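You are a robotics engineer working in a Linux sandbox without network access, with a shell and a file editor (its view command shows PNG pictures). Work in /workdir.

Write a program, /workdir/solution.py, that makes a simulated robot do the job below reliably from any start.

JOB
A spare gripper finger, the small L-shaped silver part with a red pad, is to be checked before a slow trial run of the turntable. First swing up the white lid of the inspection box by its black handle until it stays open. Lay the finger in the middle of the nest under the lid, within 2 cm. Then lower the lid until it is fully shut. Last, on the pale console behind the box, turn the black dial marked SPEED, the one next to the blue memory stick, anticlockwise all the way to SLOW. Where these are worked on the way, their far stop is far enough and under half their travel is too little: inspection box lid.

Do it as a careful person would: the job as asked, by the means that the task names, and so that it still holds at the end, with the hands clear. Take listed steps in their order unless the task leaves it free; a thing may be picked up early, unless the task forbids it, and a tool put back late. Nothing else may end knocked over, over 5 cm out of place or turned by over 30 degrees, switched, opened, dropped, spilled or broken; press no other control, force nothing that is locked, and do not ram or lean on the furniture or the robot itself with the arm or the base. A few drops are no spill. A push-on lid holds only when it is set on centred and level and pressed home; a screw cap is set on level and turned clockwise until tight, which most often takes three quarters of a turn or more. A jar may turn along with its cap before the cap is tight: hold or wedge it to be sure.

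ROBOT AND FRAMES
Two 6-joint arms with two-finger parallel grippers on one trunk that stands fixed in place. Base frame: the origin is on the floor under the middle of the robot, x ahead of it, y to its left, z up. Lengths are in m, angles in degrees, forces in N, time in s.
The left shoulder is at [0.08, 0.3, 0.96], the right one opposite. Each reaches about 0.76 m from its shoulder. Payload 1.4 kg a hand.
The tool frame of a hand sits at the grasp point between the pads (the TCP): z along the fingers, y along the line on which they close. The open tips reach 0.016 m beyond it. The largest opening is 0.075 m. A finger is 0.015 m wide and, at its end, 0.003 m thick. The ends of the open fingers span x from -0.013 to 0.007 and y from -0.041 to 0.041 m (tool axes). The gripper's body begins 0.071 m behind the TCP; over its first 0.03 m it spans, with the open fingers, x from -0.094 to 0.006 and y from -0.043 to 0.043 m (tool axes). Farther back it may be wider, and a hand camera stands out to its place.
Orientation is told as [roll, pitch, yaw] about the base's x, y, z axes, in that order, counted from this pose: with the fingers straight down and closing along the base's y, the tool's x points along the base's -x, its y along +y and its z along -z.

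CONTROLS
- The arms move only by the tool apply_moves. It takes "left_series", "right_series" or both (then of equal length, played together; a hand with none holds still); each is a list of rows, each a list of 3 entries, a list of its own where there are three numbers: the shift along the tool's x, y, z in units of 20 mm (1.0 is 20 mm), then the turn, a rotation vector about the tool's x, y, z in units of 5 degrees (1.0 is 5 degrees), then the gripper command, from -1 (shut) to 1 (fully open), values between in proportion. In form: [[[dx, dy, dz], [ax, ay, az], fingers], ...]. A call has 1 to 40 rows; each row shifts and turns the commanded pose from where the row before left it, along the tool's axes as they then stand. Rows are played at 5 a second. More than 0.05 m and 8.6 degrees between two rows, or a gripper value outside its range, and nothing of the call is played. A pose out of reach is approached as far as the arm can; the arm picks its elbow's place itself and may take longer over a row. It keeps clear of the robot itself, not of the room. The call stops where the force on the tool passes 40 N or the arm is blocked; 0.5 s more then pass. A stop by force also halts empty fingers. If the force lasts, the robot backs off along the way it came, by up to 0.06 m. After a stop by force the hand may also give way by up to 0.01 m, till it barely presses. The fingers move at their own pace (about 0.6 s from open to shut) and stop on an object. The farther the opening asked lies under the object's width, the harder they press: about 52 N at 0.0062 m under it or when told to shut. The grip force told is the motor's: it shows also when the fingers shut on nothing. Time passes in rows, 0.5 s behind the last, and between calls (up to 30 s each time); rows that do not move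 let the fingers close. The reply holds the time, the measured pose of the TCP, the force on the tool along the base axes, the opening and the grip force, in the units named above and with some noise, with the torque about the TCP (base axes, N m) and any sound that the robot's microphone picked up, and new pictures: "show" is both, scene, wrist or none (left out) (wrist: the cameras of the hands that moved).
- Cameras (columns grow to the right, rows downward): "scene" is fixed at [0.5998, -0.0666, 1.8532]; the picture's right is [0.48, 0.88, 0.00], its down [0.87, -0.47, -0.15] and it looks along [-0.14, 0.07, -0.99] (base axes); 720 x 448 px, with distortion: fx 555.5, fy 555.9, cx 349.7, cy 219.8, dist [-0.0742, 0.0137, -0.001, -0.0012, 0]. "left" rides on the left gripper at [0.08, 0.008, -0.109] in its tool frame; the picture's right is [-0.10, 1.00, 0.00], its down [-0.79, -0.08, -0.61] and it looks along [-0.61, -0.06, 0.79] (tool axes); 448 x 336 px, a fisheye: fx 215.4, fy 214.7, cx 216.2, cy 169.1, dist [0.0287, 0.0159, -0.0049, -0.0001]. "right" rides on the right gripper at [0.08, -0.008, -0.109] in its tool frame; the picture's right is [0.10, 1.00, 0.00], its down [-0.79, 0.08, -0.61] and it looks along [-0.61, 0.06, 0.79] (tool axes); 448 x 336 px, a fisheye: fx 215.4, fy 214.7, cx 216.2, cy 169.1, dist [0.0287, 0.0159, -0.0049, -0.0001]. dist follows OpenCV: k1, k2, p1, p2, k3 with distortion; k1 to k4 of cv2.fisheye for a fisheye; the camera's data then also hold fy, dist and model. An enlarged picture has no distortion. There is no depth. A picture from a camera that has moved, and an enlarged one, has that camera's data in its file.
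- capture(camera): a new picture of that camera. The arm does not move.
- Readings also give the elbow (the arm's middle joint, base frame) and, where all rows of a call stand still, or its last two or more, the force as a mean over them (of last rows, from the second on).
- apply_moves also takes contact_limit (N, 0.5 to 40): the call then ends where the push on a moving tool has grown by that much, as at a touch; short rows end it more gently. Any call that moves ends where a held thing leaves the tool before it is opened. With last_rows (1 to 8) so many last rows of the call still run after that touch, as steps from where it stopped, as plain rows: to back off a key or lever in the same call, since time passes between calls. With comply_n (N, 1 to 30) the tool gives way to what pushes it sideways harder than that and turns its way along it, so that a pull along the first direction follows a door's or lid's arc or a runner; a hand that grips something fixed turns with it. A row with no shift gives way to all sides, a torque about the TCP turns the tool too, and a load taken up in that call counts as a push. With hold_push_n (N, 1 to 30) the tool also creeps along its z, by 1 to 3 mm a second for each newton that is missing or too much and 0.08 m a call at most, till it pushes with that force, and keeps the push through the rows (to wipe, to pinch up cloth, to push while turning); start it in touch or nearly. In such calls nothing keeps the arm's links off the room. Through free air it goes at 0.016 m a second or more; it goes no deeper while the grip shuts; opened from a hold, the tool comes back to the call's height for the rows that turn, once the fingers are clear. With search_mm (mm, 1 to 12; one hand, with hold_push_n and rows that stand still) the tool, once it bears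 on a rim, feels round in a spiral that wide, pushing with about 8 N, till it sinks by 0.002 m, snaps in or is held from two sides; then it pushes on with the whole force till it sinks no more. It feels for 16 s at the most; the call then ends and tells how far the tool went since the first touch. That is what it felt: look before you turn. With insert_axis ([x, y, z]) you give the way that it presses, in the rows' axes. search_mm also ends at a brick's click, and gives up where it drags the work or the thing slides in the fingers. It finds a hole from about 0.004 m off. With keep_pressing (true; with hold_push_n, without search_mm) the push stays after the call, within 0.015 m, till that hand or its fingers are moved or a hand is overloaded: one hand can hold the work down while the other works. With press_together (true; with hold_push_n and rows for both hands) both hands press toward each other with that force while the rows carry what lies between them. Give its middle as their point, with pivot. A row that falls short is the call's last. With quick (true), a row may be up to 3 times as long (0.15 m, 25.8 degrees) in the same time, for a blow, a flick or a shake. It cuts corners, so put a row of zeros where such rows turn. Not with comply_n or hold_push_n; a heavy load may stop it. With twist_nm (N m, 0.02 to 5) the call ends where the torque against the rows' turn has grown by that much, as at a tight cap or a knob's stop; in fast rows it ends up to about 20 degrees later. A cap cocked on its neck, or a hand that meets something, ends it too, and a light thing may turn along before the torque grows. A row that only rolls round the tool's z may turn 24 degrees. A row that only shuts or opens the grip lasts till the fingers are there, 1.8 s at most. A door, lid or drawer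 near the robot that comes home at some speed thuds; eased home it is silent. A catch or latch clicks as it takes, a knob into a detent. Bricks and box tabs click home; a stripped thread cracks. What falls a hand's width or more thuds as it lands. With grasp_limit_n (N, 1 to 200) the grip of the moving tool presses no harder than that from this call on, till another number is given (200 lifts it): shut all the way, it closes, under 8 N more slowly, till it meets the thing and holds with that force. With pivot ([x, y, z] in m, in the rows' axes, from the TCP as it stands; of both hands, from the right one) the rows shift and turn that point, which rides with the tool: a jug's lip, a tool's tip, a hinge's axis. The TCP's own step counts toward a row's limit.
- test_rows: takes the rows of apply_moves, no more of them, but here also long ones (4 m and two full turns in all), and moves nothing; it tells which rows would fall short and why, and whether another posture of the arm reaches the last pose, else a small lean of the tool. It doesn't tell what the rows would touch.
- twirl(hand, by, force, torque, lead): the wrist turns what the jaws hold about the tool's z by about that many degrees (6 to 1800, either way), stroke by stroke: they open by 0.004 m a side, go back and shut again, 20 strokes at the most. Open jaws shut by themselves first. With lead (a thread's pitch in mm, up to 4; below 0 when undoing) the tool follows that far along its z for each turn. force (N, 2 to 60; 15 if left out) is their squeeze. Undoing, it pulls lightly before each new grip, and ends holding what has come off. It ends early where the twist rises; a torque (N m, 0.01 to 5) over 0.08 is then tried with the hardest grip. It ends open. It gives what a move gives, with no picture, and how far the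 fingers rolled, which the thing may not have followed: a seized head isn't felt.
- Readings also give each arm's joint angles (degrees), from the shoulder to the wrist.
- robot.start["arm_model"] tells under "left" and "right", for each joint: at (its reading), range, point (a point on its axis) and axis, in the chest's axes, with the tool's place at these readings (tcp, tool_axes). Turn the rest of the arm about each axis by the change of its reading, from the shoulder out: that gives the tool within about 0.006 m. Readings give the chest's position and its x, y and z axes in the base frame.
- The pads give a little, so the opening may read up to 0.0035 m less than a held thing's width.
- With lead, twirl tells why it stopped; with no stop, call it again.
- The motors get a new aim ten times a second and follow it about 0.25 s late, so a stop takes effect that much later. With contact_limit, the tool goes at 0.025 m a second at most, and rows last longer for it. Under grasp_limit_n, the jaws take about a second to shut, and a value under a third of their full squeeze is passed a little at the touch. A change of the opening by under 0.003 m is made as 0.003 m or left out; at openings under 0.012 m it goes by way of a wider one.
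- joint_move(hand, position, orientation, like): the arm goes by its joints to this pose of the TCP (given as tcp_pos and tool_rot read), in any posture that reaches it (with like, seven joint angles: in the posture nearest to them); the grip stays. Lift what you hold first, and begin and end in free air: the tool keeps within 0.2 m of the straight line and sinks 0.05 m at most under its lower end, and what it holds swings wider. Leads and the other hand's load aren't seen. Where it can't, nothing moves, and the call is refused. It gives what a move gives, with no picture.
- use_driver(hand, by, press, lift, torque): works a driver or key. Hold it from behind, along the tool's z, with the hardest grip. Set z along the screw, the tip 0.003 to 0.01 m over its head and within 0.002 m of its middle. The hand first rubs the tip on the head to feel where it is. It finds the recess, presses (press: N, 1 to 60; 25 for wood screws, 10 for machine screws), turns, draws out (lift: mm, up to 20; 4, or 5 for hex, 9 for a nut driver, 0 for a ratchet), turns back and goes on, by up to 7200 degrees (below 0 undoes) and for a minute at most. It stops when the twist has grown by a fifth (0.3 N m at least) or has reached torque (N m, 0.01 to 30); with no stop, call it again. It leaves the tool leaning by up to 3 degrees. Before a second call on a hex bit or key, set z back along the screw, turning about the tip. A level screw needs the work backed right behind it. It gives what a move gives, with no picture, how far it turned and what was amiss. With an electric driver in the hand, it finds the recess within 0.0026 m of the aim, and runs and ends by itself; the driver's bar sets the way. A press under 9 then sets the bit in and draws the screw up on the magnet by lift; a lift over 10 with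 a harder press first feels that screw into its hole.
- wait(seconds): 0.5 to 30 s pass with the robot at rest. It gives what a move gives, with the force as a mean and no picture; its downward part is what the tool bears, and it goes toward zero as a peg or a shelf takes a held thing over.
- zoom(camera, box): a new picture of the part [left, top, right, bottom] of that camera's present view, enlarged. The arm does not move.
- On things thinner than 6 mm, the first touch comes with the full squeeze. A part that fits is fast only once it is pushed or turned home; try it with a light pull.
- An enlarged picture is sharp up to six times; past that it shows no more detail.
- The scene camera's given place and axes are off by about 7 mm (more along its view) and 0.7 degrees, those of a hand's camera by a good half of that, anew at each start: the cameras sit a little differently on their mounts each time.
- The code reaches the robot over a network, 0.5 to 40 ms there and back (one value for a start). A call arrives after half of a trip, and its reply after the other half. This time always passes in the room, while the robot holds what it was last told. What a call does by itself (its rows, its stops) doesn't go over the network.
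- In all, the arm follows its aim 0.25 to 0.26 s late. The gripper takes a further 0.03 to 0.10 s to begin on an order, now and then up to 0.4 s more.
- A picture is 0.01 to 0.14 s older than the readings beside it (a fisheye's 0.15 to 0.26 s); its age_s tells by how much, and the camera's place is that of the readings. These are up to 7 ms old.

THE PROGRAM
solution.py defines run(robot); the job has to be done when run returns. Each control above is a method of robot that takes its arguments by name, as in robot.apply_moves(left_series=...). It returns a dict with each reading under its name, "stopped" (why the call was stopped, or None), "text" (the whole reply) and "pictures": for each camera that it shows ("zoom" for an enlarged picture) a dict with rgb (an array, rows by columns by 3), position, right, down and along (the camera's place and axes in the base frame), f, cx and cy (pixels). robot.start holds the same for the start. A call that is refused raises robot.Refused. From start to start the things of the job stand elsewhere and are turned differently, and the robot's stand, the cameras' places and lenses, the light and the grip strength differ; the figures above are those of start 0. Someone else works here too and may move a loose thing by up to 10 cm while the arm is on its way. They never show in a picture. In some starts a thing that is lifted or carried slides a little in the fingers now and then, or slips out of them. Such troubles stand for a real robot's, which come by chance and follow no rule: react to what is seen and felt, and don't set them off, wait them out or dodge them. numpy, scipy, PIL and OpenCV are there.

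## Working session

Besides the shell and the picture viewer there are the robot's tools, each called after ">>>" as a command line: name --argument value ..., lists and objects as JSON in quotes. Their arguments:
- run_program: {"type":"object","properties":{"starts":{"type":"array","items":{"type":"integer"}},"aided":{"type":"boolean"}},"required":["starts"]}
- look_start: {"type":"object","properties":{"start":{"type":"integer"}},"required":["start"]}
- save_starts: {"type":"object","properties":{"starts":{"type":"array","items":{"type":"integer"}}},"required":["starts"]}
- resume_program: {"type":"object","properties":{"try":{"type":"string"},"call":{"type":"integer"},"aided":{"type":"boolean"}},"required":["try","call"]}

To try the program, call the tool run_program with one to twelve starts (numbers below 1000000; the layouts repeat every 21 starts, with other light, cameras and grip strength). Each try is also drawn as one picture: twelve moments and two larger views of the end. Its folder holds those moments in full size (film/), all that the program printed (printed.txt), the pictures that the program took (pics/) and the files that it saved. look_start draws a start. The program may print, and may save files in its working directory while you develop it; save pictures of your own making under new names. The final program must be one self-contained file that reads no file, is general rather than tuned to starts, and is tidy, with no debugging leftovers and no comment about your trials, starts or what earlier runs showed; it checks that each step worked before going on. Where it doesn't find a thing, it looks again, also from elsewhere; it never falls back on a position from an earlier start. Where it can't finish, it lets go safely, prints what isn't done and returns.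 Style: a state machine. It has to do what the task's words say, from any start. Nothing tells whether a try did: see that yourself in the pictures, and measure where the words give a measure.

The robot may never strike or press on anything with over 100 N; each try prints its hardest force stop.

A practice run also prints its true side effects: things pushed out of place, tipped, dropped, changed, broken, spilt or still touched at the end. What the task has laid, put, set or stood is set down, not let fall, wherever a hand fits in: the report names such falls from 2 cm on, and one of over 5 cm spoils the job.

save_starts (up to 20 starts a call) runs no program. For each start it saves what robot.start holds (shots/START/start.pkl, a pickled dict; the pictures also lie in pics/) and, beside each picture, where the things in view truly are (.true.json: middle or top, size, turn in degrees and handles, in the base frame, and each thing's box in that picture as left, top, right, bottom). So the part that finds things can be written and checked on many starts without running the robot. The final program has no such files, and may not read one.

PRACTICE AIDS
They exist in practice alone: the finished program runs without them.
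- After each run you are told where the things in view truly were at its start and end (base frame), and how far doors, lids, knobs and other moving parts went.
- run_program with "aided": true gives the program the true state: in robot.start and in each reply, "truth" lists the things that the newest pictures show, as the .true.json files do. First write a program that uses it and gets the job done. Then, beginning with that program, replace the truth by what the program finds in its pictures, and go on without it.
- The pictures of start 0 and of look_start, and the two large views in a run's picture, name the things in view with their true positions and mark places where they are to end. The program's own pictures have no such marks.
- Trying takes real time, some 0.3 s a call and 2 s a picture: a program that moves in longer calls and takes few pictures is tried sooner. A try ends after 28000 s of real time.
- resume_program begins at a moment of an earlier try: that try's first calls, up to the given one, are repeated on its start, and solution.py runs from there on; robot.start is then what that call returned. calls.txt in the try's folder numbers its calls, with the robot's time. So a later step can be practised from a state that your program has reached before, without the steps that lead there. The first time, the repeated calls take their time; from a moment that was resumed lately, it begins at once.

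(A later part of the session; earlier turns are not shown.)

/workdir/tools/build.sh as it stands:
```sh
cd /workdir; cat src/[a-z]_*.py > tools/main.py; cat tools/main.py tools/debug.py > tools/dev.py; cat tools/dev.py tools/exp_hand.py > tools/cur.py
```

```bash
cd /workdir; cat src/a_geom.py src/b_cell.py src/c_arm.py src/g_plans.py
```

```text
from collections import Counter
from contextlib import suppress
from dataclasses import dataclass
from enum import Enum
from itertools import combinations, product

import cv2
import numpy as np
from scipy.spatial.transform import Rotation

# ---------------------------------------------------------------- geometry

DOWN = np.diag([-1.0, 1.0, -1.0])  # tool axes at roll = pitch = yaw = 0


def rot(axes, degrees):
    return Rotation.from_euler(axes, degrees, degrees=True).as_matrix()


def pose(position=(0.0, 0.0, 0.0), axes=np.eye(3)):
    """A 4 x 4 pose; both arguments may be stacks."""
    position, axes = np.asarray(position, float), np.asarray(axes, float)
    out = np.zeros(np.broadcast_shapes(position.shape[:-1], axes.shape[:-2]) + (4, 4))
    out[..., :3, :3], out[..., :3, 3], out[..., 3, 3] = axes, position, 1.0
    return out


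def inv(frame):
    return np.linalg.inv(frame)


def carry(frame, points):
    """Points given in a frame (or in each of a stack of frames), told in its parent."""
    points = np.asarray(points, float)
    if points.ndim == 1:
        return frame[..., :3, :3] @ points + frame[..., :3, 3]
    return points @ np.swapaxes(frame[..., :3, :3], -1, -2) + frame[..., None, :3, 3]


def turned_about(point, axes):
    return pose(point, axes) @ pose(-np.asarray(point, float))


def nudge(step):
    """The pose for a shift (first three) and a rotation vector (last three)."""
    step = np.asarray(step, float)
    return pose(step[..., :3], Rotation.from_rotvec(step[..., 3:]).as_matrix())


def step_of(frame):
    return np.r_[frame[:3, 3], Rotation.from_matrix(frame[:3, :3]).as_rotvec()]


def unit(vectors):
    vectors = np.asarray(vectors, float)
    return vectors / (np.linalg.norm(vectors, axis=-1, keepdims=True) + 1e-12)


def line_between(start, end, shift=0.02, turn=6.0):
    """Poses along the straight way from start (left out) to end."""
    step = step_of(inv(start) @ end)
    count = max(np.linalg.norm(step[:3]) / shift, np.degrees(np.linalg.norm(step[3:])) / turn)
    count = max(1, int(np.ceil(count)))
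    return start @ nudge(np.arange(1, count + 1)[:, None] / count * step)


# ---------------------------------------------------------------- the cell
# The inspection box and the console are bolted to one bench. Their drawing is given in the
# cell frame: origin on the floor under the lid's middle, x along the hinge, y from the hinge
# toward the handle. Where that frame lies is found in the pictures.

BENCH_TOP = 0.800
BASE_TOP = 0.8283
CONSOLE_TOP = 0.8604
LID = (-0.073, 0.073, -0.061, 0.056, 0.829, 0.889)
CONSOLE = (-0.0935, 0.3155, -0.3547, -0.1672, BENCH_TOP, CONSOLE_TOP)
HINGE = np.array([0.0, -0.067, 0.837])
HANDLE = np.array([0.0, 0.039, 0.921])
LID_TRAVEL = 95.0
NEST = np.array([0.0, -0.003, 0.824])
NEST_HALF = np.array([0.060, 0.045])
PINS = np.array([(-0.032, -0.003, 0.828), (0.032, -0.003, 0.828)])
DIAL = np.array([-0.008, -0.322, 0.880])
DIAL_TOP = 0.889
SLOW_HEADING = -40.0  # of the dial's pointer at its anticlockwise stop


def block(x0, x1, y0, y1, z0, z1, frame=np.eye(4)):
    """A solid block, as the inverse of its pose and its half sizes."""
    low, high = np.array([x0, y0, z0]), np.array([x1, y1, z1])
    return inv(frame @ pose((low + high) / 2)), (high - low) / 2


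def lid_frame(angle):
    return turned_about(HINGE, rot("x", angle))


def lid_angle_at(place):
    """The lid's angle when its handle is at this place."""
    (_, y, z), (_, shut_y, shut_z) = place - HINGE, HANDLE - HINGE
    return np.degrees(np.arctan2(z, y) - np.arctan2(shut_z, shut_y))


def solids(lid_angle):
    lid = lid_frame(lid_angle)
    return {
        "bench": block(-0.130, 1.2, -0.395, 0.383, 0.0, BENCH_TOP),
        "left post": block(-0.135, -0.095, 0.348, 0.388, 0.0, 1.6),
        "right post": block(-0.135, -0.095, -0.400, -0.360, 0.0, 1.6),
        "beam": block(-0.135, -0.095, -0.400, 0.388, 1.50, 1.6),
        "base": block(-0.085, 0.085, -0.080, 0.1155, BENCH_TOP, NEST[2]),
        "front rim": block(-0.085, 0.085, 0.042, 0.1155, BENCH_TOP, BASE_TOP),
        "near rim": block(-0.085, -0.060, -0.080, 0.042, BENCH_TOP, BASE_TOP),
        "far rim": block(0.060, 0.085, -0.080, 0.042, BENCH_TOP, BASE_TOP),
        "near pin": block(-0.0345, -0.0295, -0.0055, -0.0005, NEST[2], 0.832),
        "far pin": block(0.0295, 0.0345, -0.0055, -0.0005, NEST[2], 0.832),
        "display": block(-0.008, 0.076, 0.075, 0.105, BASE_TOP, 0.8305),
        "check button": block(-0.061, -0.039, 0.076, 0.098, BASE_TOP, 0.834),
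        "lid": block(*LID, lid),
        "handle": block(-0.050, 0.050, 0.034, 0.044, 0.889, 0.926, lid),
        "console": block(*CONSOLE),
        "buttons": block(-0.076, 0.108, -0.225, -0.197, CONSOLE_TOP, 0.866),
        "socket": block(-0.084, -0.0565, -0.333, -0.311, CONSOLE_TOP, 0.8745),
        "stick": block(-0.079, -0.061, -0.3265, -0.3175, CONSOLE_TOP, 0.919),
        "dial": block(-0.022, 0.006, -0.341, -0.303, CONSOLE_TOP, DIAL_TOP),
        "other dials": block(0.057, 0.255, -0.345, -0.300, CONSOLE_TOP, 0.892),
        "stop button": block(0.250, 0.294, -0.233, -0.189, CONSOLE_TOP, 0.910),
        "screws": block(0.118, 0.150, -0.010, 0.100, BENCH_TOP, 0.813),
        "plates": block(0.165, 0.470, -0.130, 0.102, BENCH_TOP, 0.835),
    }


def distance_to(solid, points):
    frame, half = solid
    over = np.abs(carry(frame, points)) - half
    return np.linalg.norm(np.maximum(over, 0), axis=-1) + np.minimum(over.max(axis=-1), 0)


def hidden_by(solid, eye, points, shrink=0.002):
    """Which of the points the solid hides from the eye (or from each of a stack of eyes)."""
    frame, half = solid
    start = carry(frame, eye)[..., None, :]
    way = carry(frame, points) - start + 1e-12
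    near, far = (shrink - half - start) / way, (half - shrink - start) / way
    enter, leave = np.minimum(near, far).max(axis=-1), np.maximum(near, far).min(axis=-1)
    return (enter < leave) & (enter < 1) & (leave > 0)


# ---------------------------------------------------------------- the arms

SIGN = {"left": 1.0, "right": -1.0}
JOINT_LOW = np.array([-148.0, -88.0, 2.0, -88.0, 2.0, -118.0])
JOINT_HIGH = np.array([173.0, 118.0, 175.0, 88.0, 178.0, 118.0])
FRICTION = np.array([0.18, 0.78, 0.30, 0.23, 0.27, 0.25])  # degrees by which the motors trail their aim
PLAY = np.array([0.16, 0.0, 0.0, 0.0, 0.0, 0.08])  # degrees by which the links trail the motors
PARKED = np.array([0.0, 0.0, 120.0, 60.0, 90.0, 0.0])
LOOKOUT = np.array([0.0, -10.0, 90.0, 75.0, 90.0, 0.0])
UPPER_ARM, FOREARM, FOREARM_OFFSET, WRIST = 0.264, 0.245, 0.060, 0.0738
TCP_FROM_WRIST = np.array([0.044, 0.0, 0.1665])
TIP = 0.016
MAX_OPENING = 0.075


def shoulder(side):
    return np.array([0.06, 0.3 * SIGN[side], 0.96])


def link_frames(side, joints):
    """Frames of the upper arm, forearm, wrist link and tool for a stack of joint angles."""
    sign, q = SIGN[side], np.atleast_2d(joints).T[:, :, None]
    upper = pose(shoulder(side), rot("z", -sign * q[0])) @ pose([0.02, 0, 0], rot("y", q[1]))
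    fore = upper @ pose([0, 0, UPPER_ARM], rot("y", q[2]))
    wrist = fore @ pose([-FOREARM_OFFSET, 0, FOREARM], rot("y", q[3]))
    roll = wrist @ pose([0, 0, WRIST], rot("x", -sign * (q[4] - 90)) @ rot("z", -sign * q[5]))
    return upper, fore, wrist, roll @ pose(TCP_FROM_WRIST)


def solve_joints(side, tools, offsets=0.0):
    """Joint angles for a stack of tool poses, and how much reach is to spare (m).

    The offsets tell how far the joints' ranges are shifted."""
    sign, tools = SIGN[side], np.reshape(tools, (-1, 4, 4))
    wrist = carry(tools, -TCP_FROM_WRIST) - shoulder(side)
    heading = np.degrees(np.arctan2(wrist[:, 1], wrist[:, 0]))
    local = rot("z", -heading[:, None]) @ tools[:, :3, :3]
    pitch = np.arctan2(local[:, 0, 2], local[:, 2, 2]) % (2 * np.pi)
    swing = -np.arcsin(np.clip(local[:, 1, 2], -1, 1))
    rest = Rotation.from_euler("YX", np.c_[pitch, swing]).inv().as_matrix() @ local
    roll = np.arctan2(rest[:, 1, 0], rest[:, 0, 0])
    out = np.hypot(wrist[:, 0], wrist[:, 1]) - 0.02 - WRIST * np.sin(pitch)
    up = wrist[:, 2] - WRIST * np.cos(pitch)
    fore, span = np.hypot(FOREARM, FOREARM_OFFSET), np.hypot(out, up)
    bend = np.arccos(np.clip((span**2 - UPPER_ARM**2 - fore**2) / (2 * UPPER_ARM * fore), -1, 1))
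    lift = np.arctan2(out, up) - np.arctan2(fore * np.sin(bend), UPPER_ARM + fore * np.cos(bend))
    elbow = bend + np.arctan2(FOREARM_OFFSET, FOREARM)
    joints = np.degrees(np.c_[-sign * np.radians(heading), lift, elbow, pitch - lift - elbow,
                              np.pi / 2 - sign * swing, -sign * roll])
    to_limit = np.minimum(joints - offsets - JOINT_LOW, JOINT_HIGH + offsets - joints).min(axis=1)
    return joints, np.minimum(UPPER_ARM + fore - span, 0.003 * to_limit)


# A jaw's sections, from the tip back: z, least x and thickness, in the tool frame.
JAW = [(TIP, -0.006, 0.004), (0.0, -0.018, 0.008), (-0.015, -0.032, 0.013),
       (-0.030, -0.057, 0.019), (-0.047, -0.096, 0.027), (-0.060, -0.096, 0.027)]


def jaw_points(way, opening):
    return np.array([(x, way * (opening / 2 + out), z) for z, back, thick in JAW
                     for x in np.linspace(0.007, back, 2 + int(-back / 0.025)) for out in (0, thick)])


def hand_balls(side, opening):
    """Balls (x, y, z, radius) in the tool frame that stand for the hand behind its jaws."""
    body = [(x, y, -0.075, 0.018) for x in (-0.008, -0.045, -0.085) for y in (-0.03, 0.0, 0.03)]
    motors = [(-0.044, 0.0, z, 0.033) for z in (-0.11, -0.14, -0.17)] + [(-0.095, 0.0, -0.10, 0.02)]
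    camera = [(x, 0.004 * SIGN[side], -0.122, 0.009) for x in (0.005, 0.025, 0.045, 0.065)]
    return np.array(body + motors + camera + [(0.088, 0.008 * SIGN[side], -0.119, 0.021)])


UPPER_BALLS = np.array([(0, 0, z, 0.045) for z in (0.13, 0.20, 0.264)])
FORE_BALLS = np.array([(-FOREARM_OFFSET, 0, z, 0.042) for z in np.linspace(0.03, FOREARM, 7)])
WRIST_BALLS = np.array([(0, 0, 0.035, 0.04), (-0.055, 0, WRIST, 0.038), (-0.05, 0, 0.035, 0.03)])


TRUNK = block(-0.2, 0.10, -0.38, 0.38, 0.0, 1.3)
OTHER_ARM = {"left": block(0.0, 0.38, -0.37, -0.23, 0.85, 1.3), "right": block(0.0, 0.38, 0.23, 0.37, 0.85, 1.3)}


def clearance(side, joints, opening, cell, things, spare_jaws=()):
    """Least gap between the arm and the solids or the robot itself, for each of a stack of joint
    angles. The jaws may touch the solids named in spare_jaws."""
    jaws = np.vstack([jaw_points(way, opening) for way in (-1, 1)])
    parts = (UPPER_BALLS, FORE_BALLS, WRIST_BALLS,
             np.vstack([hand_balls(side, opening), np.c_[jaws, np.zeros(len(jaws))]]))
    points = np.concatenate([carry(frame, balls[:, :3]) for frame, balls in zip(link_frames(side, joints), parts)], axis=1)
    radii, wrist = np.vstack(parts)[:, 3], len(UPPER_BALLS) + len(FORE_BALLS)
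    gaps = [distance_to(OTHER_ARM[side], points) - radii, (distance_to(TRUNK, points) - radii)[:, wrist:]]
    points = carry(inv(cell), points)
    for name, solid in things.items():
        gaps.append((distance_to(solid, points) - radii)[:, :len(radii) - len(jaws) * (name in spare_jaws)])
    return np.hstack(gaps).min(axis=1)


# ---------------------------------------------------------------- choosing poses


def grid(*ranges):
    """All combinations of the values, as one column vector for each range."""
    return np.array(list(product(*ranges)), float).T[:, :, None]


def look_pose(hand, target, things, distance):
    """A clear pose from which the hand's camera has the target in the free part of its picture,
    and much of the cell beside it. It lies away from where the hand has looked in vain."""
    heading, pitch, roll, above, reach = grid(range(-90, 91, 15), (5, 20, 35, 50, 65), (-60, -30, 0, 30, 60),
                                              (10, 18, 26), (0.85, 1.0, 1.2))
    axes = rot("z", heading) @ rot("y", -pitch) @ DOWN @ rot("z", roll)
    sight = axes @ hand.camera_in_tool[:3, :3] @ rot("x", above) @ [0, 0, 1]
    eyes = target - reach * distance * sight
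    goals = pose(eyes - axes @ hand.camera_in_tool[:3, 3], axes)
    marks = cell_outline(np.array([0.0, 0.0, 2.0]), 0.0)[::5, :3]
    seen = hand.field.sees(hand.field.pixels(carry(inv(goals @ hand.camera_in_tool), marks)), 12)
    seen &= ~hidden_by(things["lid"], eyes, marks)
    costs = (4 * (1 + sight[:, 2]) + 4 * (1 - seen.mean(axis=1)) + np.abs(hand.joints_for(goals)[0][:, 4] - 90) / 90
             + (np.abs(above - 18) / 24 + np.abs(roll) / 200 + 2 * np.abs(reach - 1))[:, 0])
    costs += 2 * sum(hidden_by(things[name], eyes, [target], -0.012)[:, 0] for name in ("stick", "lid"))
    for goal in hand.looked_in_vain:
        costs += 3 * np.exp(-((goals - goal)[:, :3, 3] ** 2).sum(axis=1) / 0.06**2)
    index, _ = hand.choose(goals[:, None], costs, [(things, MAX_OPENING, ())], 0.045)
    if index is None:
        raise Trouble(f"the {hand.side} hand has no place to look from")
    return goals[index]


HANDLE_OPENING = 0.038


def handle_pose(angle, along, pitch, lean_shut, lean_open, back=0.0):
    """The tool on the handle's bar at a lid angle, or drawn back from it.

    The jaws' plane holds the bar. The tool is pitched along it, and leans about it from one angle
    at the shut lid to another at the open lid."""
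    lean = rot("x", -(lean_shut + (lean_open - lean_shut) * angle / LID_TRAVEL))
    on_bar = carry(lid_frame(angle), HANDLE + along * np.array([1.0, 0.0, 0.0]))
    return pose(on_bar + lean @ [-0.4 * back, 0.0, back - 0.003], lean @ rot("y", -pitch) @ DOWN)


def plan_handle(hand):
    """How this hand best holds the handle through the lid's swing, and the cost of it. Jaws that
    reach over the handle's bend must lean with the lid, or they would jam on it."""
    holds = grid((-0.02, -0.01, 0.0, 0.01), range(15, 86, 5), range(-30, 41, 10), range(-95, -24, 10))
    along, pitch, lean_shut, lean_open = holds
    steps = [(0, 0.05), (0, 0), (30, 0), (60, 0), (LID_TRAVEL, 0), (LID_TRAVEL, 0.05)]
    paths = np.stack([handle_pose(angle, *holds, back) for angle, back in steps], axis=1)
    over_bend = (0.04 + along) / np.tan(np.radians(pitch)) - 0.010
    askew = np.maximum(np.abs(lean_shut), np.abs(lean_open + LID_TRAVEL))
    costs = ((pitch / 70) ** 2 + (askew / 60) ** 2 + (along / 0.03) ** 2
             + np.clip(1 - over_bend / 0.012, 0, 1.5) * (askew / 15) ** 2)
    stages = [(solids(angle), HANDLE_OPENING if angle in (0, LID_TRAVEL) else 0.01, ("handle",)) for angle, _ in steps]
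    index, cost = hand.choose(paths, costs[:, 0], stages, 0.014)
    return (None if index is None else holds[:, index, 0]), cost


# Where the finger can be pinched, in its own frame: place, closing axis, width, cost.
PINCHES = [((-0.0225, 0.0, 0.0), (0, 1, 0), 0.030, 0.0), ((0.002, 0.009, 0.0), (0, 1, 0), 0.012, 1.5),
           ((0.0, 0.007, 0.0), (1, 0, 0), 0.055, 2.0), ((-0.005, 0.009, 0.0), (0, 0, 1), 0.016, 0.0)]
TIP_CORNERS = np.array([(x, y, TIP) for x in (-0.006, 0.007) for y in (-0.004, 0.004)])
FLOORS = ("bench", "base")
HOVER, DRAW_HOVER = pose((0, 0, 0.055)), pose((0, 0, 0.035))
CARRY_HEIGHT = 0.841  # of the finger's underside, over the box


@dataclass
class Transfer:
    """How the finger goes into the nest: the tool where it takes it and where it lays it down."""
    take: np.ndarray
    lay: np.ndarray
    width: float
    opening: float
    cost: float


def plan_transfer(hand, finger):
    """The best way for this hand to bring the finger into the nest, and the cost of it."""
    bottom, takes = underside(finger), []
    for (place, axis, width, cost), flip, skew, pitch in product(
            PINCHES, (-90, 90), (0, -10, 10, -20, 20), (-15, 0, 10, 20, 25, 30, 35, 40, 43, 46, 49)):
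        closing = finger[:3, :3] @ axis
        if abs(closing[2]) < 0.5:
            axes = rot("z", np.degrees(np.arctan2(closing[1], closing[0])) + flip + skew) @ rot("y", -pitch) @ DOWN
            tcp = carry(finger, place) - axes @ [0, 0, 0.010]
            tcp[2] = max(bottom + 0.003, carry(finger, place)[2] - 0.005) - carry(pose(axes=axes), TIP_CORNERS)[:, 2].min()
            cost += (max(pitch, 25) / 40) ** 4 + (skew / 12) ** 2 + (closing[2] / 0.3) ** 2
            takes.append((pose(tcp, axes), width, cost, skew))
    best = None
    for width, margin in product({take[1] for take in takes}, (0.011, 0.006)):
        tools, _, costs, skews = (np.array(column) for column in zip(*[take for take in takes if take[1] == width]))
        index, heading, aside = grid(range(len(tools)), range(-80, 21, 10), (0.0, 0.004, 0.008))
        index = index[:, 0].astype(int)
        take, turn = tools[index], heading - np.degrees(np.arctan2(-tools[index, 0, 1:2], tools[index, 1, 1:2]))
        middle = NEST + aside * [0, 1, 0] + [0, 0, finger[2, 3] - bottom]
        lay = pose(middle, rot("z", turn)) @ pose(-finger[:3, 3]) @ take
        laid = pose(middle, rot("z", turn + skews[index, None]) @ finger[:3, :3])
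        to_pins = np.min([distance_to(solid, carry(inv(laid), PINS)).min(axis=1) for solid in FINGER_BLOCKS], axis=0)
        total = (costs[index] + (margin < 0.01) + 90 * aside[:, 0] + np.abs((turn[:, 0] + 180) % 360 - 180) / 200
                 + (np.maximum(0.014 - to_pins, 0) / 0.005) ** 2)
        opening, things = min(width + 2 * margin, MAX_OPENING), solids(LID_TRAVEL)
        stages = [(things, opening, FLOORS)] * 2 + [(things, min(width + 0.012, opening), FLOORS)] * 2
        k, cost = hand.choose(np.stack([HOVER @ take, take, HOVER @ lay, lay], axis=1), total, stages, 0.010,
                              np.inf if best is None else best.cost)
        if k is not None:
            best = Transfer(take[k], lay[k], width, opening, cost)
    return best, np.inf if best is None else best.cost


EASY_PLACE = np.array([0.05, 0.22])


def plan_draw(hand, finger):
    """How the shut jaws best come down behind the finger and sweep it along the bench toward a
    place where it is easy to take. Returns the tool's poses at both ends, and the cost."""
    stroke = np.r_[EASY_PLACE - finger[:2, 3], 0.0]
    way, across = unit(stroke), unit(np.cross([0, 0, 1], stroke))
    heading, pitch, roll, aside, behind = grid(range(-60, 61, 15), range(22, 71, 4), (-90, -70, -45, 0, 45, 70, 90),
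                                               np.linspace(-0.01, 0.01, 5), (0.012, 0.005, -0.003))
    rim = carry(finger, FINGER_RIM) - finger[:3, 3]
    rear = np.where(np.abs(rim @ across - aside) < 0.008, rim @ way, 0.03).min(axis=1, keepdims=True)
    axes = rot("z", heading) @ rot("y", -pitch) @ DOWN @ rot("z", roll)
    tips = carry(pose(axes=axes), TIP_CORNERS)
    places = finger[:3, 3] + aside * across + (rear - behind) * way - tips.mean(axis=1)
    places[:, 2] = BENCH_TOP + np.interp(pitch[:, 0], (50, 70), (0.005, 0.011)) - tips[:, :, 2].min(axis=1)
    starts = pose(places, axes)
    ends = pose(way * min(np.linalg.norm(stroke) + 0.01, 0.10)) @ starts
    costs = (pitch / 50) ** 2 + (aside / 0.01) ** 2 + (heading / 60) ** 2 + (roll / 120) ** 2 + ((0.012 - behind) / 0.005) ** 2
    stages = [(solids(LID_TRAVEL), 0.0, FLOORS)] * 4
    index, cost = hand.choose(np.stack([DRAW_HOVER @ starts, starts, (starts + ends) / 2, ends], axis=1), costs[:, 0], stages, 0.008)
    return (None if index is None else (starts[index], ends[index])), cost


def carry_path(start, end, below):
    """Tool poses that keep a held thing, whose underside is that far below the TCP, low over
    the bench and just clear of the box."""
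    step = step_of(pose(axes=end[:3, :3] @ start[:3, :3].T))
    share = np.linspace(0, 1, 2 + int(max(np.linalg.norm(end[:3, 3] - start[:3, 3]) / 0.012, np.linalg.norm(step) / 0.08)))
    places = start[:3, 3] + share[:, None] * (end[:3, 3] - start[:3, 3])
    things, low = solids(0.0), np.c_[places[:, :2], np.full(len(places), BENCH_TOP)]
    near = np.min([distance_to(things[name], low) for name in ("base", "screws", "plates")], axis=0)
    places[:, 2] = below + np.interp(np.minimum.accumulate(near), [0.055, 0.085], [CARRY_HEIGHT, BENCH_TOP + 0.015])
    return pose(places, nudge(share[:, None] * step)[:, :3, :3] @ start[:3, :3])


DIAL_OPENING = 0.028
DIAL_HOVER = 0.028


def dial_pose(setting, pitch_mid, pitch_slow, lean_mid, lean_slow, back=0.0):
    """The tool on the dial's bar at a setting, or drawn back from it. It is pitched along the bar
    and leans about it, by angles that change between the middle setting and SLOW."""
    share = setting / 50
    leaning = rot("z", SLOW_HEADING - setting) @ rot("x", lean_slow + (lean_mid - lean_slow) * share)
    axes = leaning @ rot("y", -pitch_slow - (pitch_mid - pitch_slow) * share) @ DOWN
    return pose(DIAL - axes @ [0, 0, 0.009] + leaning @ [0, 0, 0.002 + back], axes)


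def plan_dial(hand, setting):
    """How this hand best turns the dial to SLOW, and the cost of it. Where its wrist is short of
    room it comes down askew, so that the closing jaws turn the dial the first part of the way."""
    skew, *hold = grid(range(0, 21, 5), range(10, 56, 5), range(20, 51, 5), range(-10, 41, 5), (-5, 0, 5))
    start = np.maximum(setting - skew, 0)
    steps = [(start, DIAL_HOVER), (start, 0), (start / 2, 0), (0 * start - 8, 0), (0 * start, DIAL_HOVER)]
    paths = np.stack([dial_pose(angle, *hold, back) for angle, back in steps], axis=1)
    costs = sum((value / scale) ** 2 for value, scale in zip(
        (skew, hold[0], hold[0] - hold[1], hold[2], hold[3]), (14, 50, 25, 20, 10)))
    things = {name: solid for name, solid in solids(0.0).items() if name != "dial"}
    stages = [(things, opening, ("console",)) for opening in (DIAL_OPENING, DIAL_OPENING, 0.009, 0.009, DIAL_OPENING)]
    index, cost = hand.choose(paths, costs[:, 0], stages)
    return (None if index is None else np.r_[start[index], [values[index, 0] for values in hold]]), cost
```

```bash
cd /workdir; cat src/d_vision.py src/e_find.py; sh tools/build.sh; cp tools/dev.py solution.py; python -m pyflakes solution.py 2>&1 | head
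```

```text
# ---------------------------------------------------------------- cameras and outlines


class View:
    """A picture with its camera. The pose is the camera's, as the robot tells it."""

    def __init__(self, picture):
        self.rgb = picture["rgb"]
        left, _, right = np.linalg.svd(np.column_stack([picture[k] for k in ("right", "down", "along")]))
        self.pose = pose(picture["position"], left @ right)
        self.focal = np.array([picture["f"], picture.get("fy", picture["f"])])
        self.centre = np.array([picture["cx"], picture["cy"]]) - 0.5
        self.model, self.dist = picture.get("model"), picture.get("dist")
        self.blind = np.zeros(self.rgb.shape[:2], np.uint8)
        self._slopes = {}

    def pixels(self, points):
        """Where points in the camera's frame appear; far outside if they can't be seen."""
        depth = np.maximum(points[..., 2:], 1e-3)
        flat, k = points[..., :2] / depth, self.dist
        square = (flat**2).sum(axis=-1, keepdims=True)
        if self.model == "fisheye":
            angle = np.arctan(np.sqrt(square) + 1e-9)
            bent = np.polyval([k[3], k[2], k[1], k[0], 1], angle**2)
            flat = np.where(angle > 1.12, 9.0, flat * angle * bent / np.sqrt(square + 1e-18))
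        elif self.model == "radial":
            skew = 2 * flat * (flat @ [k[3], k[2]])[..., None] + square * np.array([k[3], k[2]])
            flat = np.where(square > 2, 9.0, flat * np.polyval([k[4], k[1], k[0], 1], square) + skew)
        return np.clip(flat * self.focal + self.centre, -9999, 9999)

    def rays(self, pixels):
        """Directions in the camera's frame that lead to these pixels."""
        pixels = np.reshape(pixels, (-1, 2))
        flat = np.clip((pixels - self.centre) / self.focal, -1.1, 1.1)
        for _ in range(30):
            flat = flat + (pixels - self.pixels(np.c_[flat, np.ones(len(flat))])).clip(-20, 20) / self.focal
        return np.c_[flat, np.ones(len(flat))]

    def on_level(self, pixels, camera, height):
        """Where the rays through these pixels meet a level plane; nan if they don't."""
        rays = self.rays(pixels) @ camera[:3, :3].T
        length = (height - camera[2, 3]) / np.where(rays[:, 2:] < -0.05, rays[:, 2:], np.nan)
        return camera[:3, 3] + length * rays

    def spots(self, colour):
        """Middles and areas of the patches of a colour, judged against the picture's own cast."""
        smooth = cv2.GaussianBlur(self.rgb, (0, 0), 0.7) + 10.0
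        tone = np.log(smooth / np.median(smooth[smooth.sum(axis=2) >= np.median(smooth.sum(axis=2))], axis=0))
        red, green, blue = cv2.split(tone)
        mask = {"red": (red - green > 0.30) & (green - blue < 0.5 * (red - green)),
                "orange": (red - green > 0.12) & (green - blue > 0.5),
                "green": (green - red > 0.35) & (green - blue > 0.2),
                "blue": (blue - red > 0.55) & (blue - green > 0.3)}[colour]
        _, _, stats, middles = cv2.connectedComponentsWithStats((mask & (self.blind == 0)).astype(np.uint8))
        return middles[1:], stats[1:, cv2.CC_STAT_AREA]

    def sees(self, pixels, margin=3):
        height, width = self.blind.shape
        inside = ((pixels >= margin) & (pixels < [width - 1 - margin, height - 1 - margin])).all(axis=-1)
        return inside & (sample(self.blind, pixels) == 0)

    def slopes(self, blur):
        """Gradients of brightness and of two colour contrasts, as (rows, columns, 3, 2)."""
        if blur not in self._slopes:
            tone = np.log(self.rgb + 0.25 * np.median(self.rgb) + 8).astype(np.float32)
            red, green, blue = cv2.split(cv2.GaussianBlur(tone, (0, 0), blur))
            planes = cv2.merge([(red + green + blue) / 3, (red - green) / 2, (red + green) / 4 - blue / 2])
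            self._slopes[blur] = np.stack([cv2.Sobel(planes, cv2.CV_32F, 1, 0), cv2.Sobel(planes, cv2.CV_32F, 0, 1)],
                                          axis=-1) * (blur + 0.7) / 8
        return self._slopes[blur]


def sample(image, pixels):
    index = np.rint(pixels).astype(int)
    return image[np.clip(index[..., 1], 0, image.shape[0] - 1), np.clip(index[..., 0], 0, image.shape[1] - 1)]


def sample_smoothly(image, pixels):
    """The image's values between its pixels, for a table of places."""
    planes = image.reshape(*image.shape[:2], -1)
    where = pixels.astype(np.float32)
    values = [cv2.remap(np.ascontiguousarray(planes[..., k]), where, None, cv2.INTER_LINEAR,
                        borderMode=cv2.BORDER_REPLICATE) for k in range(planes.shape[2])]
    return np.stack(values, axis=-1).reshape(pixels.shape[:-1] + image.shape[2:])


# An outline is an array with a row for each point on an edge: its place, the edge's direction,
# a direction across the edge toward its darker side (zero if not known), and a weight.

def edge(start, end, darker=(0, 0, 0), weight=1.0, spacing=0.005):
    start, end = np.array(start, float), np.array(end, float)
    count = max(2, round(np.linalg.norm(end - start) / spacing))
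    places = start + (np.arange(count)[:, None] + 0.5) / count * (end - start)
    return np.hstack([places, np.tile(np.r_[unit(end - start), darker, weight], (count, 1))])


def circle(x, y, z, radius, dark=0, weight=1.0, count=14):
    """A level circle; dark is 1 if it is darker inside, -1 if outside."""
    angles = np.arange(count) * 2 * np.pi / count
    out = np.c_[np.cos(angles), np.sin(angles), np.zeros(count)]
    return np.c_[[x, y, z] + radius * out, np.cross([0, 0, 1], out), -dark * out, np.full(count, weight)]


def knob(x, y, foot, top, radius, eye, dark=0, weight=1.0):
    """The rim of a short upright cylinder, as seen from the eye."""
    rim = circle(x, y, top, radius, dark, weight)
    rim[((rim[:, :2] - [x, y]) * (eye[:2] - rim[:, :2])).sum(axis=1) > 0, 2] = foot
    return rim


def polygon(corners, z, dark=0, weight=1.0, spacing=0.005):
    """A level polygon with its corners anticlockwise."""
    corners = np.c_[corners, np.full(len(corners), z)]
    return np.vstack([edge(a, b, dark * np.cross([0, 0, 1], unit(b - a)), weight, spacing)
                      for a, b in zip(corners, np.roll(corners, -1, axis=0))])


def rectangle(x0, x1, y0, y1, z, dark=0, weight=1.0, spacing=0.005):
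    return polygon([(x0, y0), (x1, y0), (x1, y1), (x0, y1)], z, dark, weight, spacing)


def rod(start, end, radius, eye, weight=1.0, spacing=0.004):
    """The two sides of a dark round rod, as seen from the eye."""
    start, end = np.array(start, float), np.array(end, float)
    across = unit(np.cross(end - start, start - eye))
    return np.vstack([edge(start + way * radius * across, end + way * radius * across, -way * across, weight, spacing)
                      for way in (-1, 1)])


def block_edges(x0, x1, y0, y1, z0, z1, eye, rounding=0.0, dark=0, weight=1.0, spacing=0.008):
    """The edges of a block that show from the eye; dark tells of its rim against what lies behind."""
    ends, found = np.array([[x0, x1], [y0, y1], [z0, z1]]), []
    for along, (high_a, high_b) in product(range(3), product((0, 1), repeat=2)):
        a, b = (along + 1) % 3, (along + 2) % 3
        out_a, out_b = np.eye(3)[a] * (2 * high_a - 1), np.eye(3)[b] * (2 * high_b - 1)
        axis = np.eye(3)[a] * ends[a, high_a] + np.eye(3)[b] * ends[b, high_b]
        facing = [(eye - axis) @ out > 0 for out in (out_a, out_b)]
        if not any(facing):
            continue
        axis -= rounding * (out_a + out_b)
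        out = unit(out_a + out_b)
        if not all(facing):
            across = unit(np.cross(np.eye(3)[along], axis - eye))
            out = across * np.sign(across @ out)
        start, end = (axis + rounding * out + np.eye(3)[along] * (ends[along, k] + (1 - 2 * k) * rounding)
                      for k in (0, 1))
        found.append(edge(start, end, -dark * out * (not all(facing)), weight, spacing))
    return np.vstack(found)


def moved(frame, outline):
    axes = frame[:3, :3].T
    return np.c_[carry(frame, outline[:, :3]), outline[:, 3:6] @ axes, outline[:, 6:9] @ axes, outline[:, 9]]


def unhidden(outline, eye, things):
    hidden = np.any([hidden_by(solid, eye, outline[:, :3]) for solid in things], axis=0)
    return outline[~hidden]


def lid_outline(eye, angle):
    frame = lid_frame(angle)
    eye = carry(inv(frame), eye)
    y, z = HANDLE[1:]
    handle = np.vstack([rod((-0.035, y, z), (0.035, y, z), 0.0048, eye, 1.5)]
                       + [rod((x, y, 0.890), (x, y, 0.911), 0.0048, eye, 1.5) for x in (-0.045, 0.045)])
    return moved(frame, np.vstack([block_edges(*LID, eye, 0.0015, weight=0.6), unhidden(handle, eye, [block(*LID)])]))


def cell_outline(eye, lid_angle):
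    """The edges of the box's base, the console and the bench that show from the eye."""
    parts = [
        block_edges(-0.0848, 0.0848, -0.081, 0.1155, BENCH_TOP - 0.0015, BASE_TOP, eye, 0.0015, dark=1),
        rectangle(-0.005, 0.073, 0.0778, 0.1017, 0.830, dark=1, weight=0.6),
        knob(-0.050, 0.087, BASE_TOP, 0.8335, 0.0106, eye, dark=-1, weight=1.5),
        block_edges(*CONSOLE, eye, weight=0.6, spacing=0.012),
        rectangle(0.120, 0.2305, -0.229, -0.195, 0.861, dark=1, weight=0.6, spacing=0.012),
        block_edges(-0.084, -0.0565, -0.333, -0.311, CONSOLE_TOP, 0.8745, eye, dark=1, weight=0.6, spacing=0.005),
        block_edges(-0.079, -0.061, -0.3264, -0.3176, 0.8745, 0.9188, eye, 0.001, weight=0.6, spacing=0.006),
        rod((0.0503, -0.084, 0.812), (0.0503, -0.165, 0.812), 0.0048, eye, 0.6, 0.008),
        edge((-0.1297, -0.33, BENCH_TOP), (-0.1297, 0.32, BENCH_TOP), (-1, 0, 0), 0.6, 0.016),
    ]
    parts += [circle(x, y, 0.830, 0.0038, -1, 0.6, 8) for x in (-0.0795, 0.0795) for y in (-0.0482, 0.0678)]
    parts += [knob(x, -0.211, 0.863, 0.865, 0.011, eye, dark=1, weight=1.5) for x in (-0.062, -0.010, 0.094)]
    parts += [knob(x, DIAL[1], 0.861, 0.8675, 0.0134, eye, dark=1, weight=0.6) for x in (DIAL[0], 0.074, 0.151)]
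    if lid_angle > 45:
        (x0, y0), (x1, y1) = NEST[:2] - NEST_HALF, NEST[:2] + NEST_HALF
        parts.append(rectangle(x0, x1, y0, y1, BASE_TOP, dark=-1, weight=0.4))
    things = solids(lid_angle)
    return unhidden(np.vstack(parts), eye, [things[name] for name in ("base", "console", "stick", "lid")])


def whole_outline(eye, lid_angle):
    things = solids(lid_angle)
    return np.vstack([cell_outline(eye, lid_angle),
                      unhidden(lid_outline(eye, lid_angle), eye, [things["base"], things["console"]])])


class Match:
    """An outline laid over a view. Poses are those of the outline's frame in the camera's."""

    def __init__(self, view, outline, frame):
        outline = outline[view.sees(view.pixels(carry(frame, outline[:, :3])))]
        self.view, self.places, self.weights = view, outline[:, :3], outline[:, 9]
        self.signed = np.any(outline[:, 6:9] != 0, axis=1)
        self.pixels, ahead, dark = (view.pixels(carry(frame, self.places + 0.001 * way))
                                    for way in (0, outline[:, 3:6], outline[:, 6:9]))
        normals = unit((ahead - self.pixels)[:, ::-1] * [1, -1])
        to_dark = (normals * (dark - self.pixels)).sum(axis=1, keepdims=True) > 0
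        self.normals = np.where(to_dark, -normals, normals).astype(np.float32)

    def response(self, slopes):
        """How much like the edges that are sought these gradients are (0 to 1), and how strong."""
        across = slopes[..., 0] * self.normals[:, :1] + slopes[..., 1] * self.normals[:, 1:]
        across[..., 0] *= (across[..., 0] > 0) | ~self.signed
        power = np.einsum("...k,...k", across, across)
        return (power / (np.einsum("...kl,...kl", slopes, slopes) + 0.015**2)) ** 2, power

    def scores(self, frames, blur):
        """How well the outline fits at each of some poses near its own."""
        out = []
        for some in np.array_split(frames, 1 + len(frames) * len(self.places) // 30000):
            pixels = self.view.pixels(carry(some, self.places))
            likeness, _ = self.response(sample(self.view.slopes(blur), pixels))
            out.append(likeness @ self.weights / (self.weights.sum() + 1e-9))
        return np.concatenate(out)

    def edges_near(self, reach, blur):
        """For each point the best edge within reach along its normal, and the trust in it."""
        offsets = np.arange(-reach, reach + 0.01, 0.25)[:, None]
        probes = self.pixels + offsets[:, None] * self.normals
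        likeness, power = self.response(sample_smoothly(self.view.slopes(blur), probes))
        peak = np.zeros(power.shape, bool)
        peak[1:-1] = (power[1:-1] >= power[:-2]) & (power[1:-1] > power[2:])
        trust = peak * likeness * self.view.sees(probes, 1)
        best = (trust * np.exp(-0.5 * (offsets / reach) ** 2) * power**0.15).argmax(axis=0), np.arange(len(self.places))
        return probes[best], trust[best]


def fit_outline(view, outline_at, frames_of, spread, coarsest=4.0, tries=1500):
    """Lay an outline on a view: a search from coarse to fine, then least squares on its edges.

    frames_of turns a stack of unknowns into poses of the outline in the camera's frame, and
    outline_at gives the outline for an eye. spread tells how far from zero the unknowns are to be
    expected: one by one, or as their covariance. Returns the unknowns, the share of the outline
    that was found, and the unknowns' new covariance."""
    scale = np.diag(spread) if np.ndim(spread) == 1 else np.linalg.cholesky(spread)
    size, random = len(scale), np.random.default_rng(0)

    def frames_at(guesses):
        return frames_of(np.atleast_2d(guesses) @ scale.T)

    def outline_for(guess):
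        return outline_at(inv(frames_at(guess)[0])[:3, 3])

    def misses(match, guess, targets):
        """How far the points lie off their targets, and how that changes with the unknowns."""
        pixels = view.pixels(carry(frames_at(guess + 1e-3 * np.eye(size + 1, size, -1)), match.places))
        across = ((pixels - targets) * match.normals).sum(axis=-1)
        return across[0], (across[1:] - across[0]).T * 1e3

    def refine(guess):
        for reach in (4.0, 3.0, 3.0, 2.0, 2.0):
            match = Match(view, outline, frames_at(guess)[0])
            if len(match.places) < 12:
                return guess, 0.0, np.eye(size)
            targets, trust = match.edges_near(reach, 0.8)
            for _ in range(3):
                miss, slope = misses(match, guess, targets)
                weights = match.weights * trust / (1 + (miss / (0.35 * reach)) ** 2) ** 2
                normal = slope.T @ (weights[:, None] * slope) + np.eye(size)
                guess = guess - np.linalg.solve(normal, slope.T @ (weights * miss) + guess)
        return guess, weights.sum() / match.weights.sum(), np.linalg.inv(normal)

    pool = np.zeros((1, size))
    for blur, stride in ((coarsest, 99.0), (coarsest, coarsest), (2.5, 2.0), (1.5, 1.3), (1.5, 0.9), (0.8, 0.6)):
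        match = Match(view, outline_for(pool[0]), frames_at(pool[0])[0])
        _, slope = misses(match, pool[0], match.pixels)
        strides = np.linalg.cholesky(np.linalg.inv(slope.T @ slope / (max(len(slope), 1) * stride**2) + 0.7 * np.eye(size)))
        pool = np.vstack([pool, pool[random.integers(len(pool), size=tries)] + random.standard_normal((tries, size)) @ strides.T])
        pool = pool[np.argsort(0.002 * (pool**2).sum(axis=1) - match.scores(frames_at(pool), blur))[:20]]
    outline = outline_for(pool[0])
    guess, share, doubt = max(map(refine, [*pool[:10:3], np.zeros(size)]), key=lambda fit: fit[1])
    return scale @ guess, share, scale @ doubt @ scale.T


def mask_own_hand(view, tool, opening):
    """Mark what the jaws and the hand's body cover in a hand camera's view."""
    to_camera = inv(view.pose) @ tool
    body = np.array(list(product((0.008, -0.1), (-0.05, 0.0, 0.05), (-0.055, -0.085))))
    for points in (jaw_points(-1, opening), jaw_points(1, opening), body):
        seen = carry(to_camera, points)
        seen[:, 2] = np.maximum(seen[:, 2], 0.5 * np.linalg.norm(seen[:, :2], axis=1))
        cv2.fillConvexPoly(view.blind, cv2.convexHull(np.rint(view.pixels(seen)).astype(np.int32)), 1)
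    view.blind = cv2.dilate(view.blind, np.ones((13, 13), np.uint8))


# ---------------------------------------------------------------- finding things

# How much of an outline has to be found for a fit to count, and for it to be beyond doubt.
FAIR_SHARE, SURE_SHARE = 0.26, 0.34

COLOUR_MARKS = [("orange", (-0.050, 0.087, 0.834)), ("blue", (-0.010, -0.211, 0.866)),
                ("blue", (-0.070, -0.322, 0.900)), ("green", (0.094, -0.211, 0.866)),
                ("red", (0.272, -0.211, 0.900)), ("red", (0.223, -0.322, 0.880))]


def flat_nudge(steps):
    """Poses for a stack of shifts along x and y and turns about z."""
    return nudge(np.c_[steps[:, :2], np.zeros((len(steps), 3)), steps[:, 2]])


def guess_cell(view):
    """The cell's pose from pairs of coloured controls, or None."""
    found = []
    for colour, mark in COLOUR_MARKS:
        middles, areas = view.spots(colour)
        largest = [k for k in np.argsort(-areas)[:8] if areas[k] >= 8]
        places = view.on_level(middles[largest], view.pose, mark[2])
        found += [(np.array(mark), place) for place in places if np.isfinite(place).all()]
    guesses = []
    for (mark_a, place_a), (mark_b, place_b) in combinations(found, 2):
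        drawn, seen = (mark_b - mark_a)[:2], (place_b - place_a)[:2]
        if np.linalg.norm(drawn) > 0.09 and abs(np.linalg.norm(seen) / np.linalg.norm(drawn) - 1) < 0.12:
            axes = rot("z", np.degrees(np.arctan2(seen[1], seen[0]) - np.arctan2(drawn[1], drawn[0])))
            cell = pose((place_a + place_b - axes @ (mark_a + mark_b)) / 2, axes)
            agreeing = {tuple(mark) for mark, place in found if np.linalg.norm(carry(cell, mark) - place) < 0.025}
            frame = inv(view.pose) @ cell
            match = Match(view, whole_outline(inv(frame)[:3, 3], 0.0), frame)
            guesses.append((len(agreeing) + 5 * match.scores(frame[None], 2.5)[0], cell))
    return max(guesses, key=lambda guess: guess[0])[1] if guesses else None


def fit_scene(view, cell, lid_angle):
    """Fit the cell to a view of the fixed camera. Returns the cell's pose, the camera's pose in
    the cell, and the share of the outline that was found."""
    def frames_of(steps):
        return nudge(steps[:, 3:]) @ inv(view.pose) @ cell @ flat_nudge(steps[:, :3])

    spread = [0.012, 0.012, 0.02, 0.004, 0.004, 0.010, 0.008, 0.008, 0.008]
    steps, share, _ = fit_outline(view, lambda eye: whole_outline(eye, lid_angle), frames_of, spread, 2.5, 700)
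    return cell @ flat_nudge(steps[None, :3])[0], inv(frames_of(steps[None])[0]), share


# The spare finger in its own frame: origin in its middle, x along its long leg toward the
# padded end, the foot toward -y.
FINGER_CORNERS = np.array([(-0.0275, -0.0148), (-0.0183, -0.0148), (-0.014, 0.0033), (0.0275, 0.0033),
                           (0.0275, 0.011), (0.0125, 0.015), (-0.0275, 0.015)])
FINGER_HOLES = [(-0.022, 0.0072), (-0.0228, -0.007)]
FINGER_HALF = 0.008
FINGER_PAD = np.array([0.017, 0.0018, 0.0])
FINGER_BLOCKS = [block(-0.0275, 0.0275, 0.0033, 0.011, -FINGER_HALF, FINGER_HALF),
                 block(-0.0275, 0.0125, 0.0033, 0.015, -FINGER_HALF, FINGER_HALF),
                 block(-0.0275, -0.0183, -0.0148, 0.015, -FINGER_HALF, FINGER_HALF)]
FINGER_RIM = np.vstack([polygon(FINGER_CORNERS, z, spacing=0.002)[:, :3] for z in (-FINGER_HALF, FINGER_HALF)])
# The ways it can rest: on either flat side, on the back of its long leg, on the ends of both legs
# and on the back of its foot.
FINGER_RESTS = [np.eye(3), rot("x", 180), rot("x", -90), rot("zx", (-21.5, 90)), rot("y", -90)]


def underside(finger):
    return carry(finger, FINGER_RIM)[:, 2].min()


def finger_outline(eye):
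    near = FINGER_HALF * np.sign(eye[2])
    parts = [polygon(FINGER_CORNERS, near, spacing=0.003), polygon(FINGER_CORNERS, -near, weight=0.5, spacing=0.003),
             block_edges(0.008, 0.026, 0.0005, 0.0034, -0.006, 0.006, eye, dark=1, spacing=0.003)]
    parts += [edge((x, y, -FINGER_HALF), (x, y, FINGER_HALF), spacing=0.003) for x, y in FINGER_CORNERS[[0, 1, 3, 4, 6]]]
    parts += [circle(x, y, near, 0.002, dark=1, weight=1.5, count=8) for x, y in FINGER_HOLES]
    outline = np.vstack(parts)
    hidden = np.any([hidden_by(solid, eye, outline[:, :3], 0.0004) for solid in FINGER_BLOCKS], axis=0)
    return outline[~hidden]


def jaw_outline():
    """The rims of the fully open jaws as their own hand's camera sees them, in the tool frame."""
    parts = []
    for way in (-1, 1):
        rim = [(0.006, way * y, z) for y, z in ((0.0405, 0.015), (0.0453, -0.0114), (0.0594, -0.0448))]
        parts += [edge(a, b, (0, -way, 0), spacing=0.003) for a, b in zip(rim, rim[1:])]
        parts += [edge((-0.0085, way * 0.0375, 0.0103), (-0.0352, way * 0.0375, -0.0297), (0, way, 0), spacing=0.004),
                  edge((0.006, way * 0.0385, 0.0156), (0.006, way * 0.0402, 0.0156), (0, 0, -1))]
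    return np.vstack(parts)


def fit_lid(view, camera, expected):
    """The lid's angle in a view, or None. Other angles are tried if it isn't as expected."""
    def fit_near(angle):
        steps, share, _ = fit_outline(view, lambda eye: lid_outline(eye, 0.0),
                                      lambda steps: inv(camera) @ lid_frame(angle + steps), [5.0], tries=60)
        return share, float(np.clip(angle + steps[0], 0, LID_TRAVEL))

    share, angle = fit_near(expected)
    if share < 0.3:
        share, angle = max([(share, angle)] + [fit_near(other) for other in np.linspace(0, LID_TRAVEL, 8)])
    note('   lid %.1f share %.2f' % (angle, share))  # DEBUG
    keep('lid', view, camera, angle, share)  # DEBUG
    return angle if share > 0.2 else None


def dial_frame(setting):
    """The dial's pose at a setting in degrees clockwise from SLOW; x is along its pointer."""
    return pose(DIAL, rot("z", SLOW_HEADING - setting))


def dial_outline(eye):
    top = DIAL_TOP - DIAL[2]
    return np.vstack([block_edges(-0.01875, 0.01875, -0.00425, 0.00425, -0.011, top, eye, 0.001, dark=1, spacing=0.002),
                      rectangle(0.004, 0.0175, -0.00115, 0.00115, top, dark=-1, weight=2.0, spacing=0.002)])


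def fit_dial(view, camera):
    """The dial's setting in a view, or None."""
    def fit_near(setting):
        frame = inv(camera) @ dial_frame(setting)
        steps, share, _ = fit_outline(view, dial_outline, lambda steps: frame @ flat_nudge(steps),
                                      [0.002, 0.002, 0.15], 2.5, 200)
        return share, setting - np.degrees(steps[2])

    share, setting = max(fit_near(setting) for setting in (0, 25, 50, 75, 100))
    note('   dial %.1f share %.2f' % (setting, share))  # DEBUG
    keep('dial', view, camera, setting, share)  # DEBUG
    return setting if share > 0.2 else None


def support_height(place):
    """Height of what a thing at this place in the cell rests on."""
    if (np.abs(place[:2] - NEST[:2]) < NEST_HALF).all():
        return NEST[2]
    return BASE_TOP if distance_to(solids(0.0)["base"], np.r_[place[:2], BENCH_TOP + 0.01]) < 0 else BENCH_TOP


def fit_finger(view, camera, guess, leaning=False):
    """Fit the finger's pose to a view, from a guess of it in the cell. Returns the pose and the
    share of its outline found. Only if it may be leaning on something can it tilt and rise freely."""
    def poses_of(steps):
        return pose(guess[:3, 3]) @ nudge(steps) @ pose(axes=guess[:3, :3])

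    spread = [0.005, 0.005, 0.005, 0.3, 0.3, 0.15] if leaning else [0.003, 0.003, 0.0015, 0.02, 0.02, 0.09]
    steps, share, _ = fit_outline(view, finger_outline, lambda steps: inv(camera) @ poses_of(steps), spread, 2.5,
                                  1200 if leaning else 250)
    return poses_of(steps), share


def red_places(view, camera):
    """Places on the bench or the box where a small red patch shows, the largest first."""
    middles, areas = view.spots("red")
    places = []
    for middle, area in sorted(zip(middles, areas), key=lambda spot: -spot[1]):
        for height in (BENCH_TOP, NEST[2], BASE_TOP):
            place = view.on_level(middle, camera, height + FINGER_HALF)[0]
            if not np.isfinite(place).all() or support_height(place) != height:
                continue
            size = area * (np.linalg.norm(place - camera[:3, 3]) / view.focal[0]) ** 2
            if size < 4e-4 and -0.14 < place[0] < 0.45 and -0.17 < place[1] < 0.40:
                places.append(place)
    return places


def search_finger(view, camera, places):
    """The finger's pose with its pad at one of these places, and the share of its outline found."""
    guesses, shifts = [], pose([(x, y, 0) for x, y in product((-0.002, 0, 0.002), repeat=2)])
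    for place, rest in product(places, FINGER_RESTS):
        height = support_height(place) - underside(pose(axes=rest))
        pad = place + (place - camera[:3, 3]) * (height + rest[2] @ FINGER_PAD - place[2]) / (place - camera[:3, 3])[2]
        for sector in range(0, 360, 30):
            axes = rot("z", sector + np.arange(-12, 13, 6.0)[:, None]) @ rest
            poses = (shifts[:, None] @ pose(pad - axes @ FINGER_PAD, axes)).reshape(-1, 4, 4)
            frames = inv(camera) @ poses
            match = Match(view, finger_outline(inv(frames[22])[:3, 3]), frames[22])
            if len(match.places) > 40:
                scores = match.scores(frames, 2.0)
                guesses.append((scores.max(), poses[scores.argmax()]))
    best = [guess for _, guess in sorted(guesses, key=lambda guess: -guess[0])[:6]]
    finger, share = max((fit_finger(view, camera, guess) for guess in best), key=lambda fit: fit[1], default=(None, 0.0))
    if share < SURE_SHARE:
        leaning = [fit_finger(view, camera, guess, leaning=True) for guess in best]
        finger, share = max([(finger, share)] + [(fit, found - 0.05) for fit, found in leaning], key=lambda fit: fit[1])
    return finger, share
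python3.13: No module named pyflakes
```

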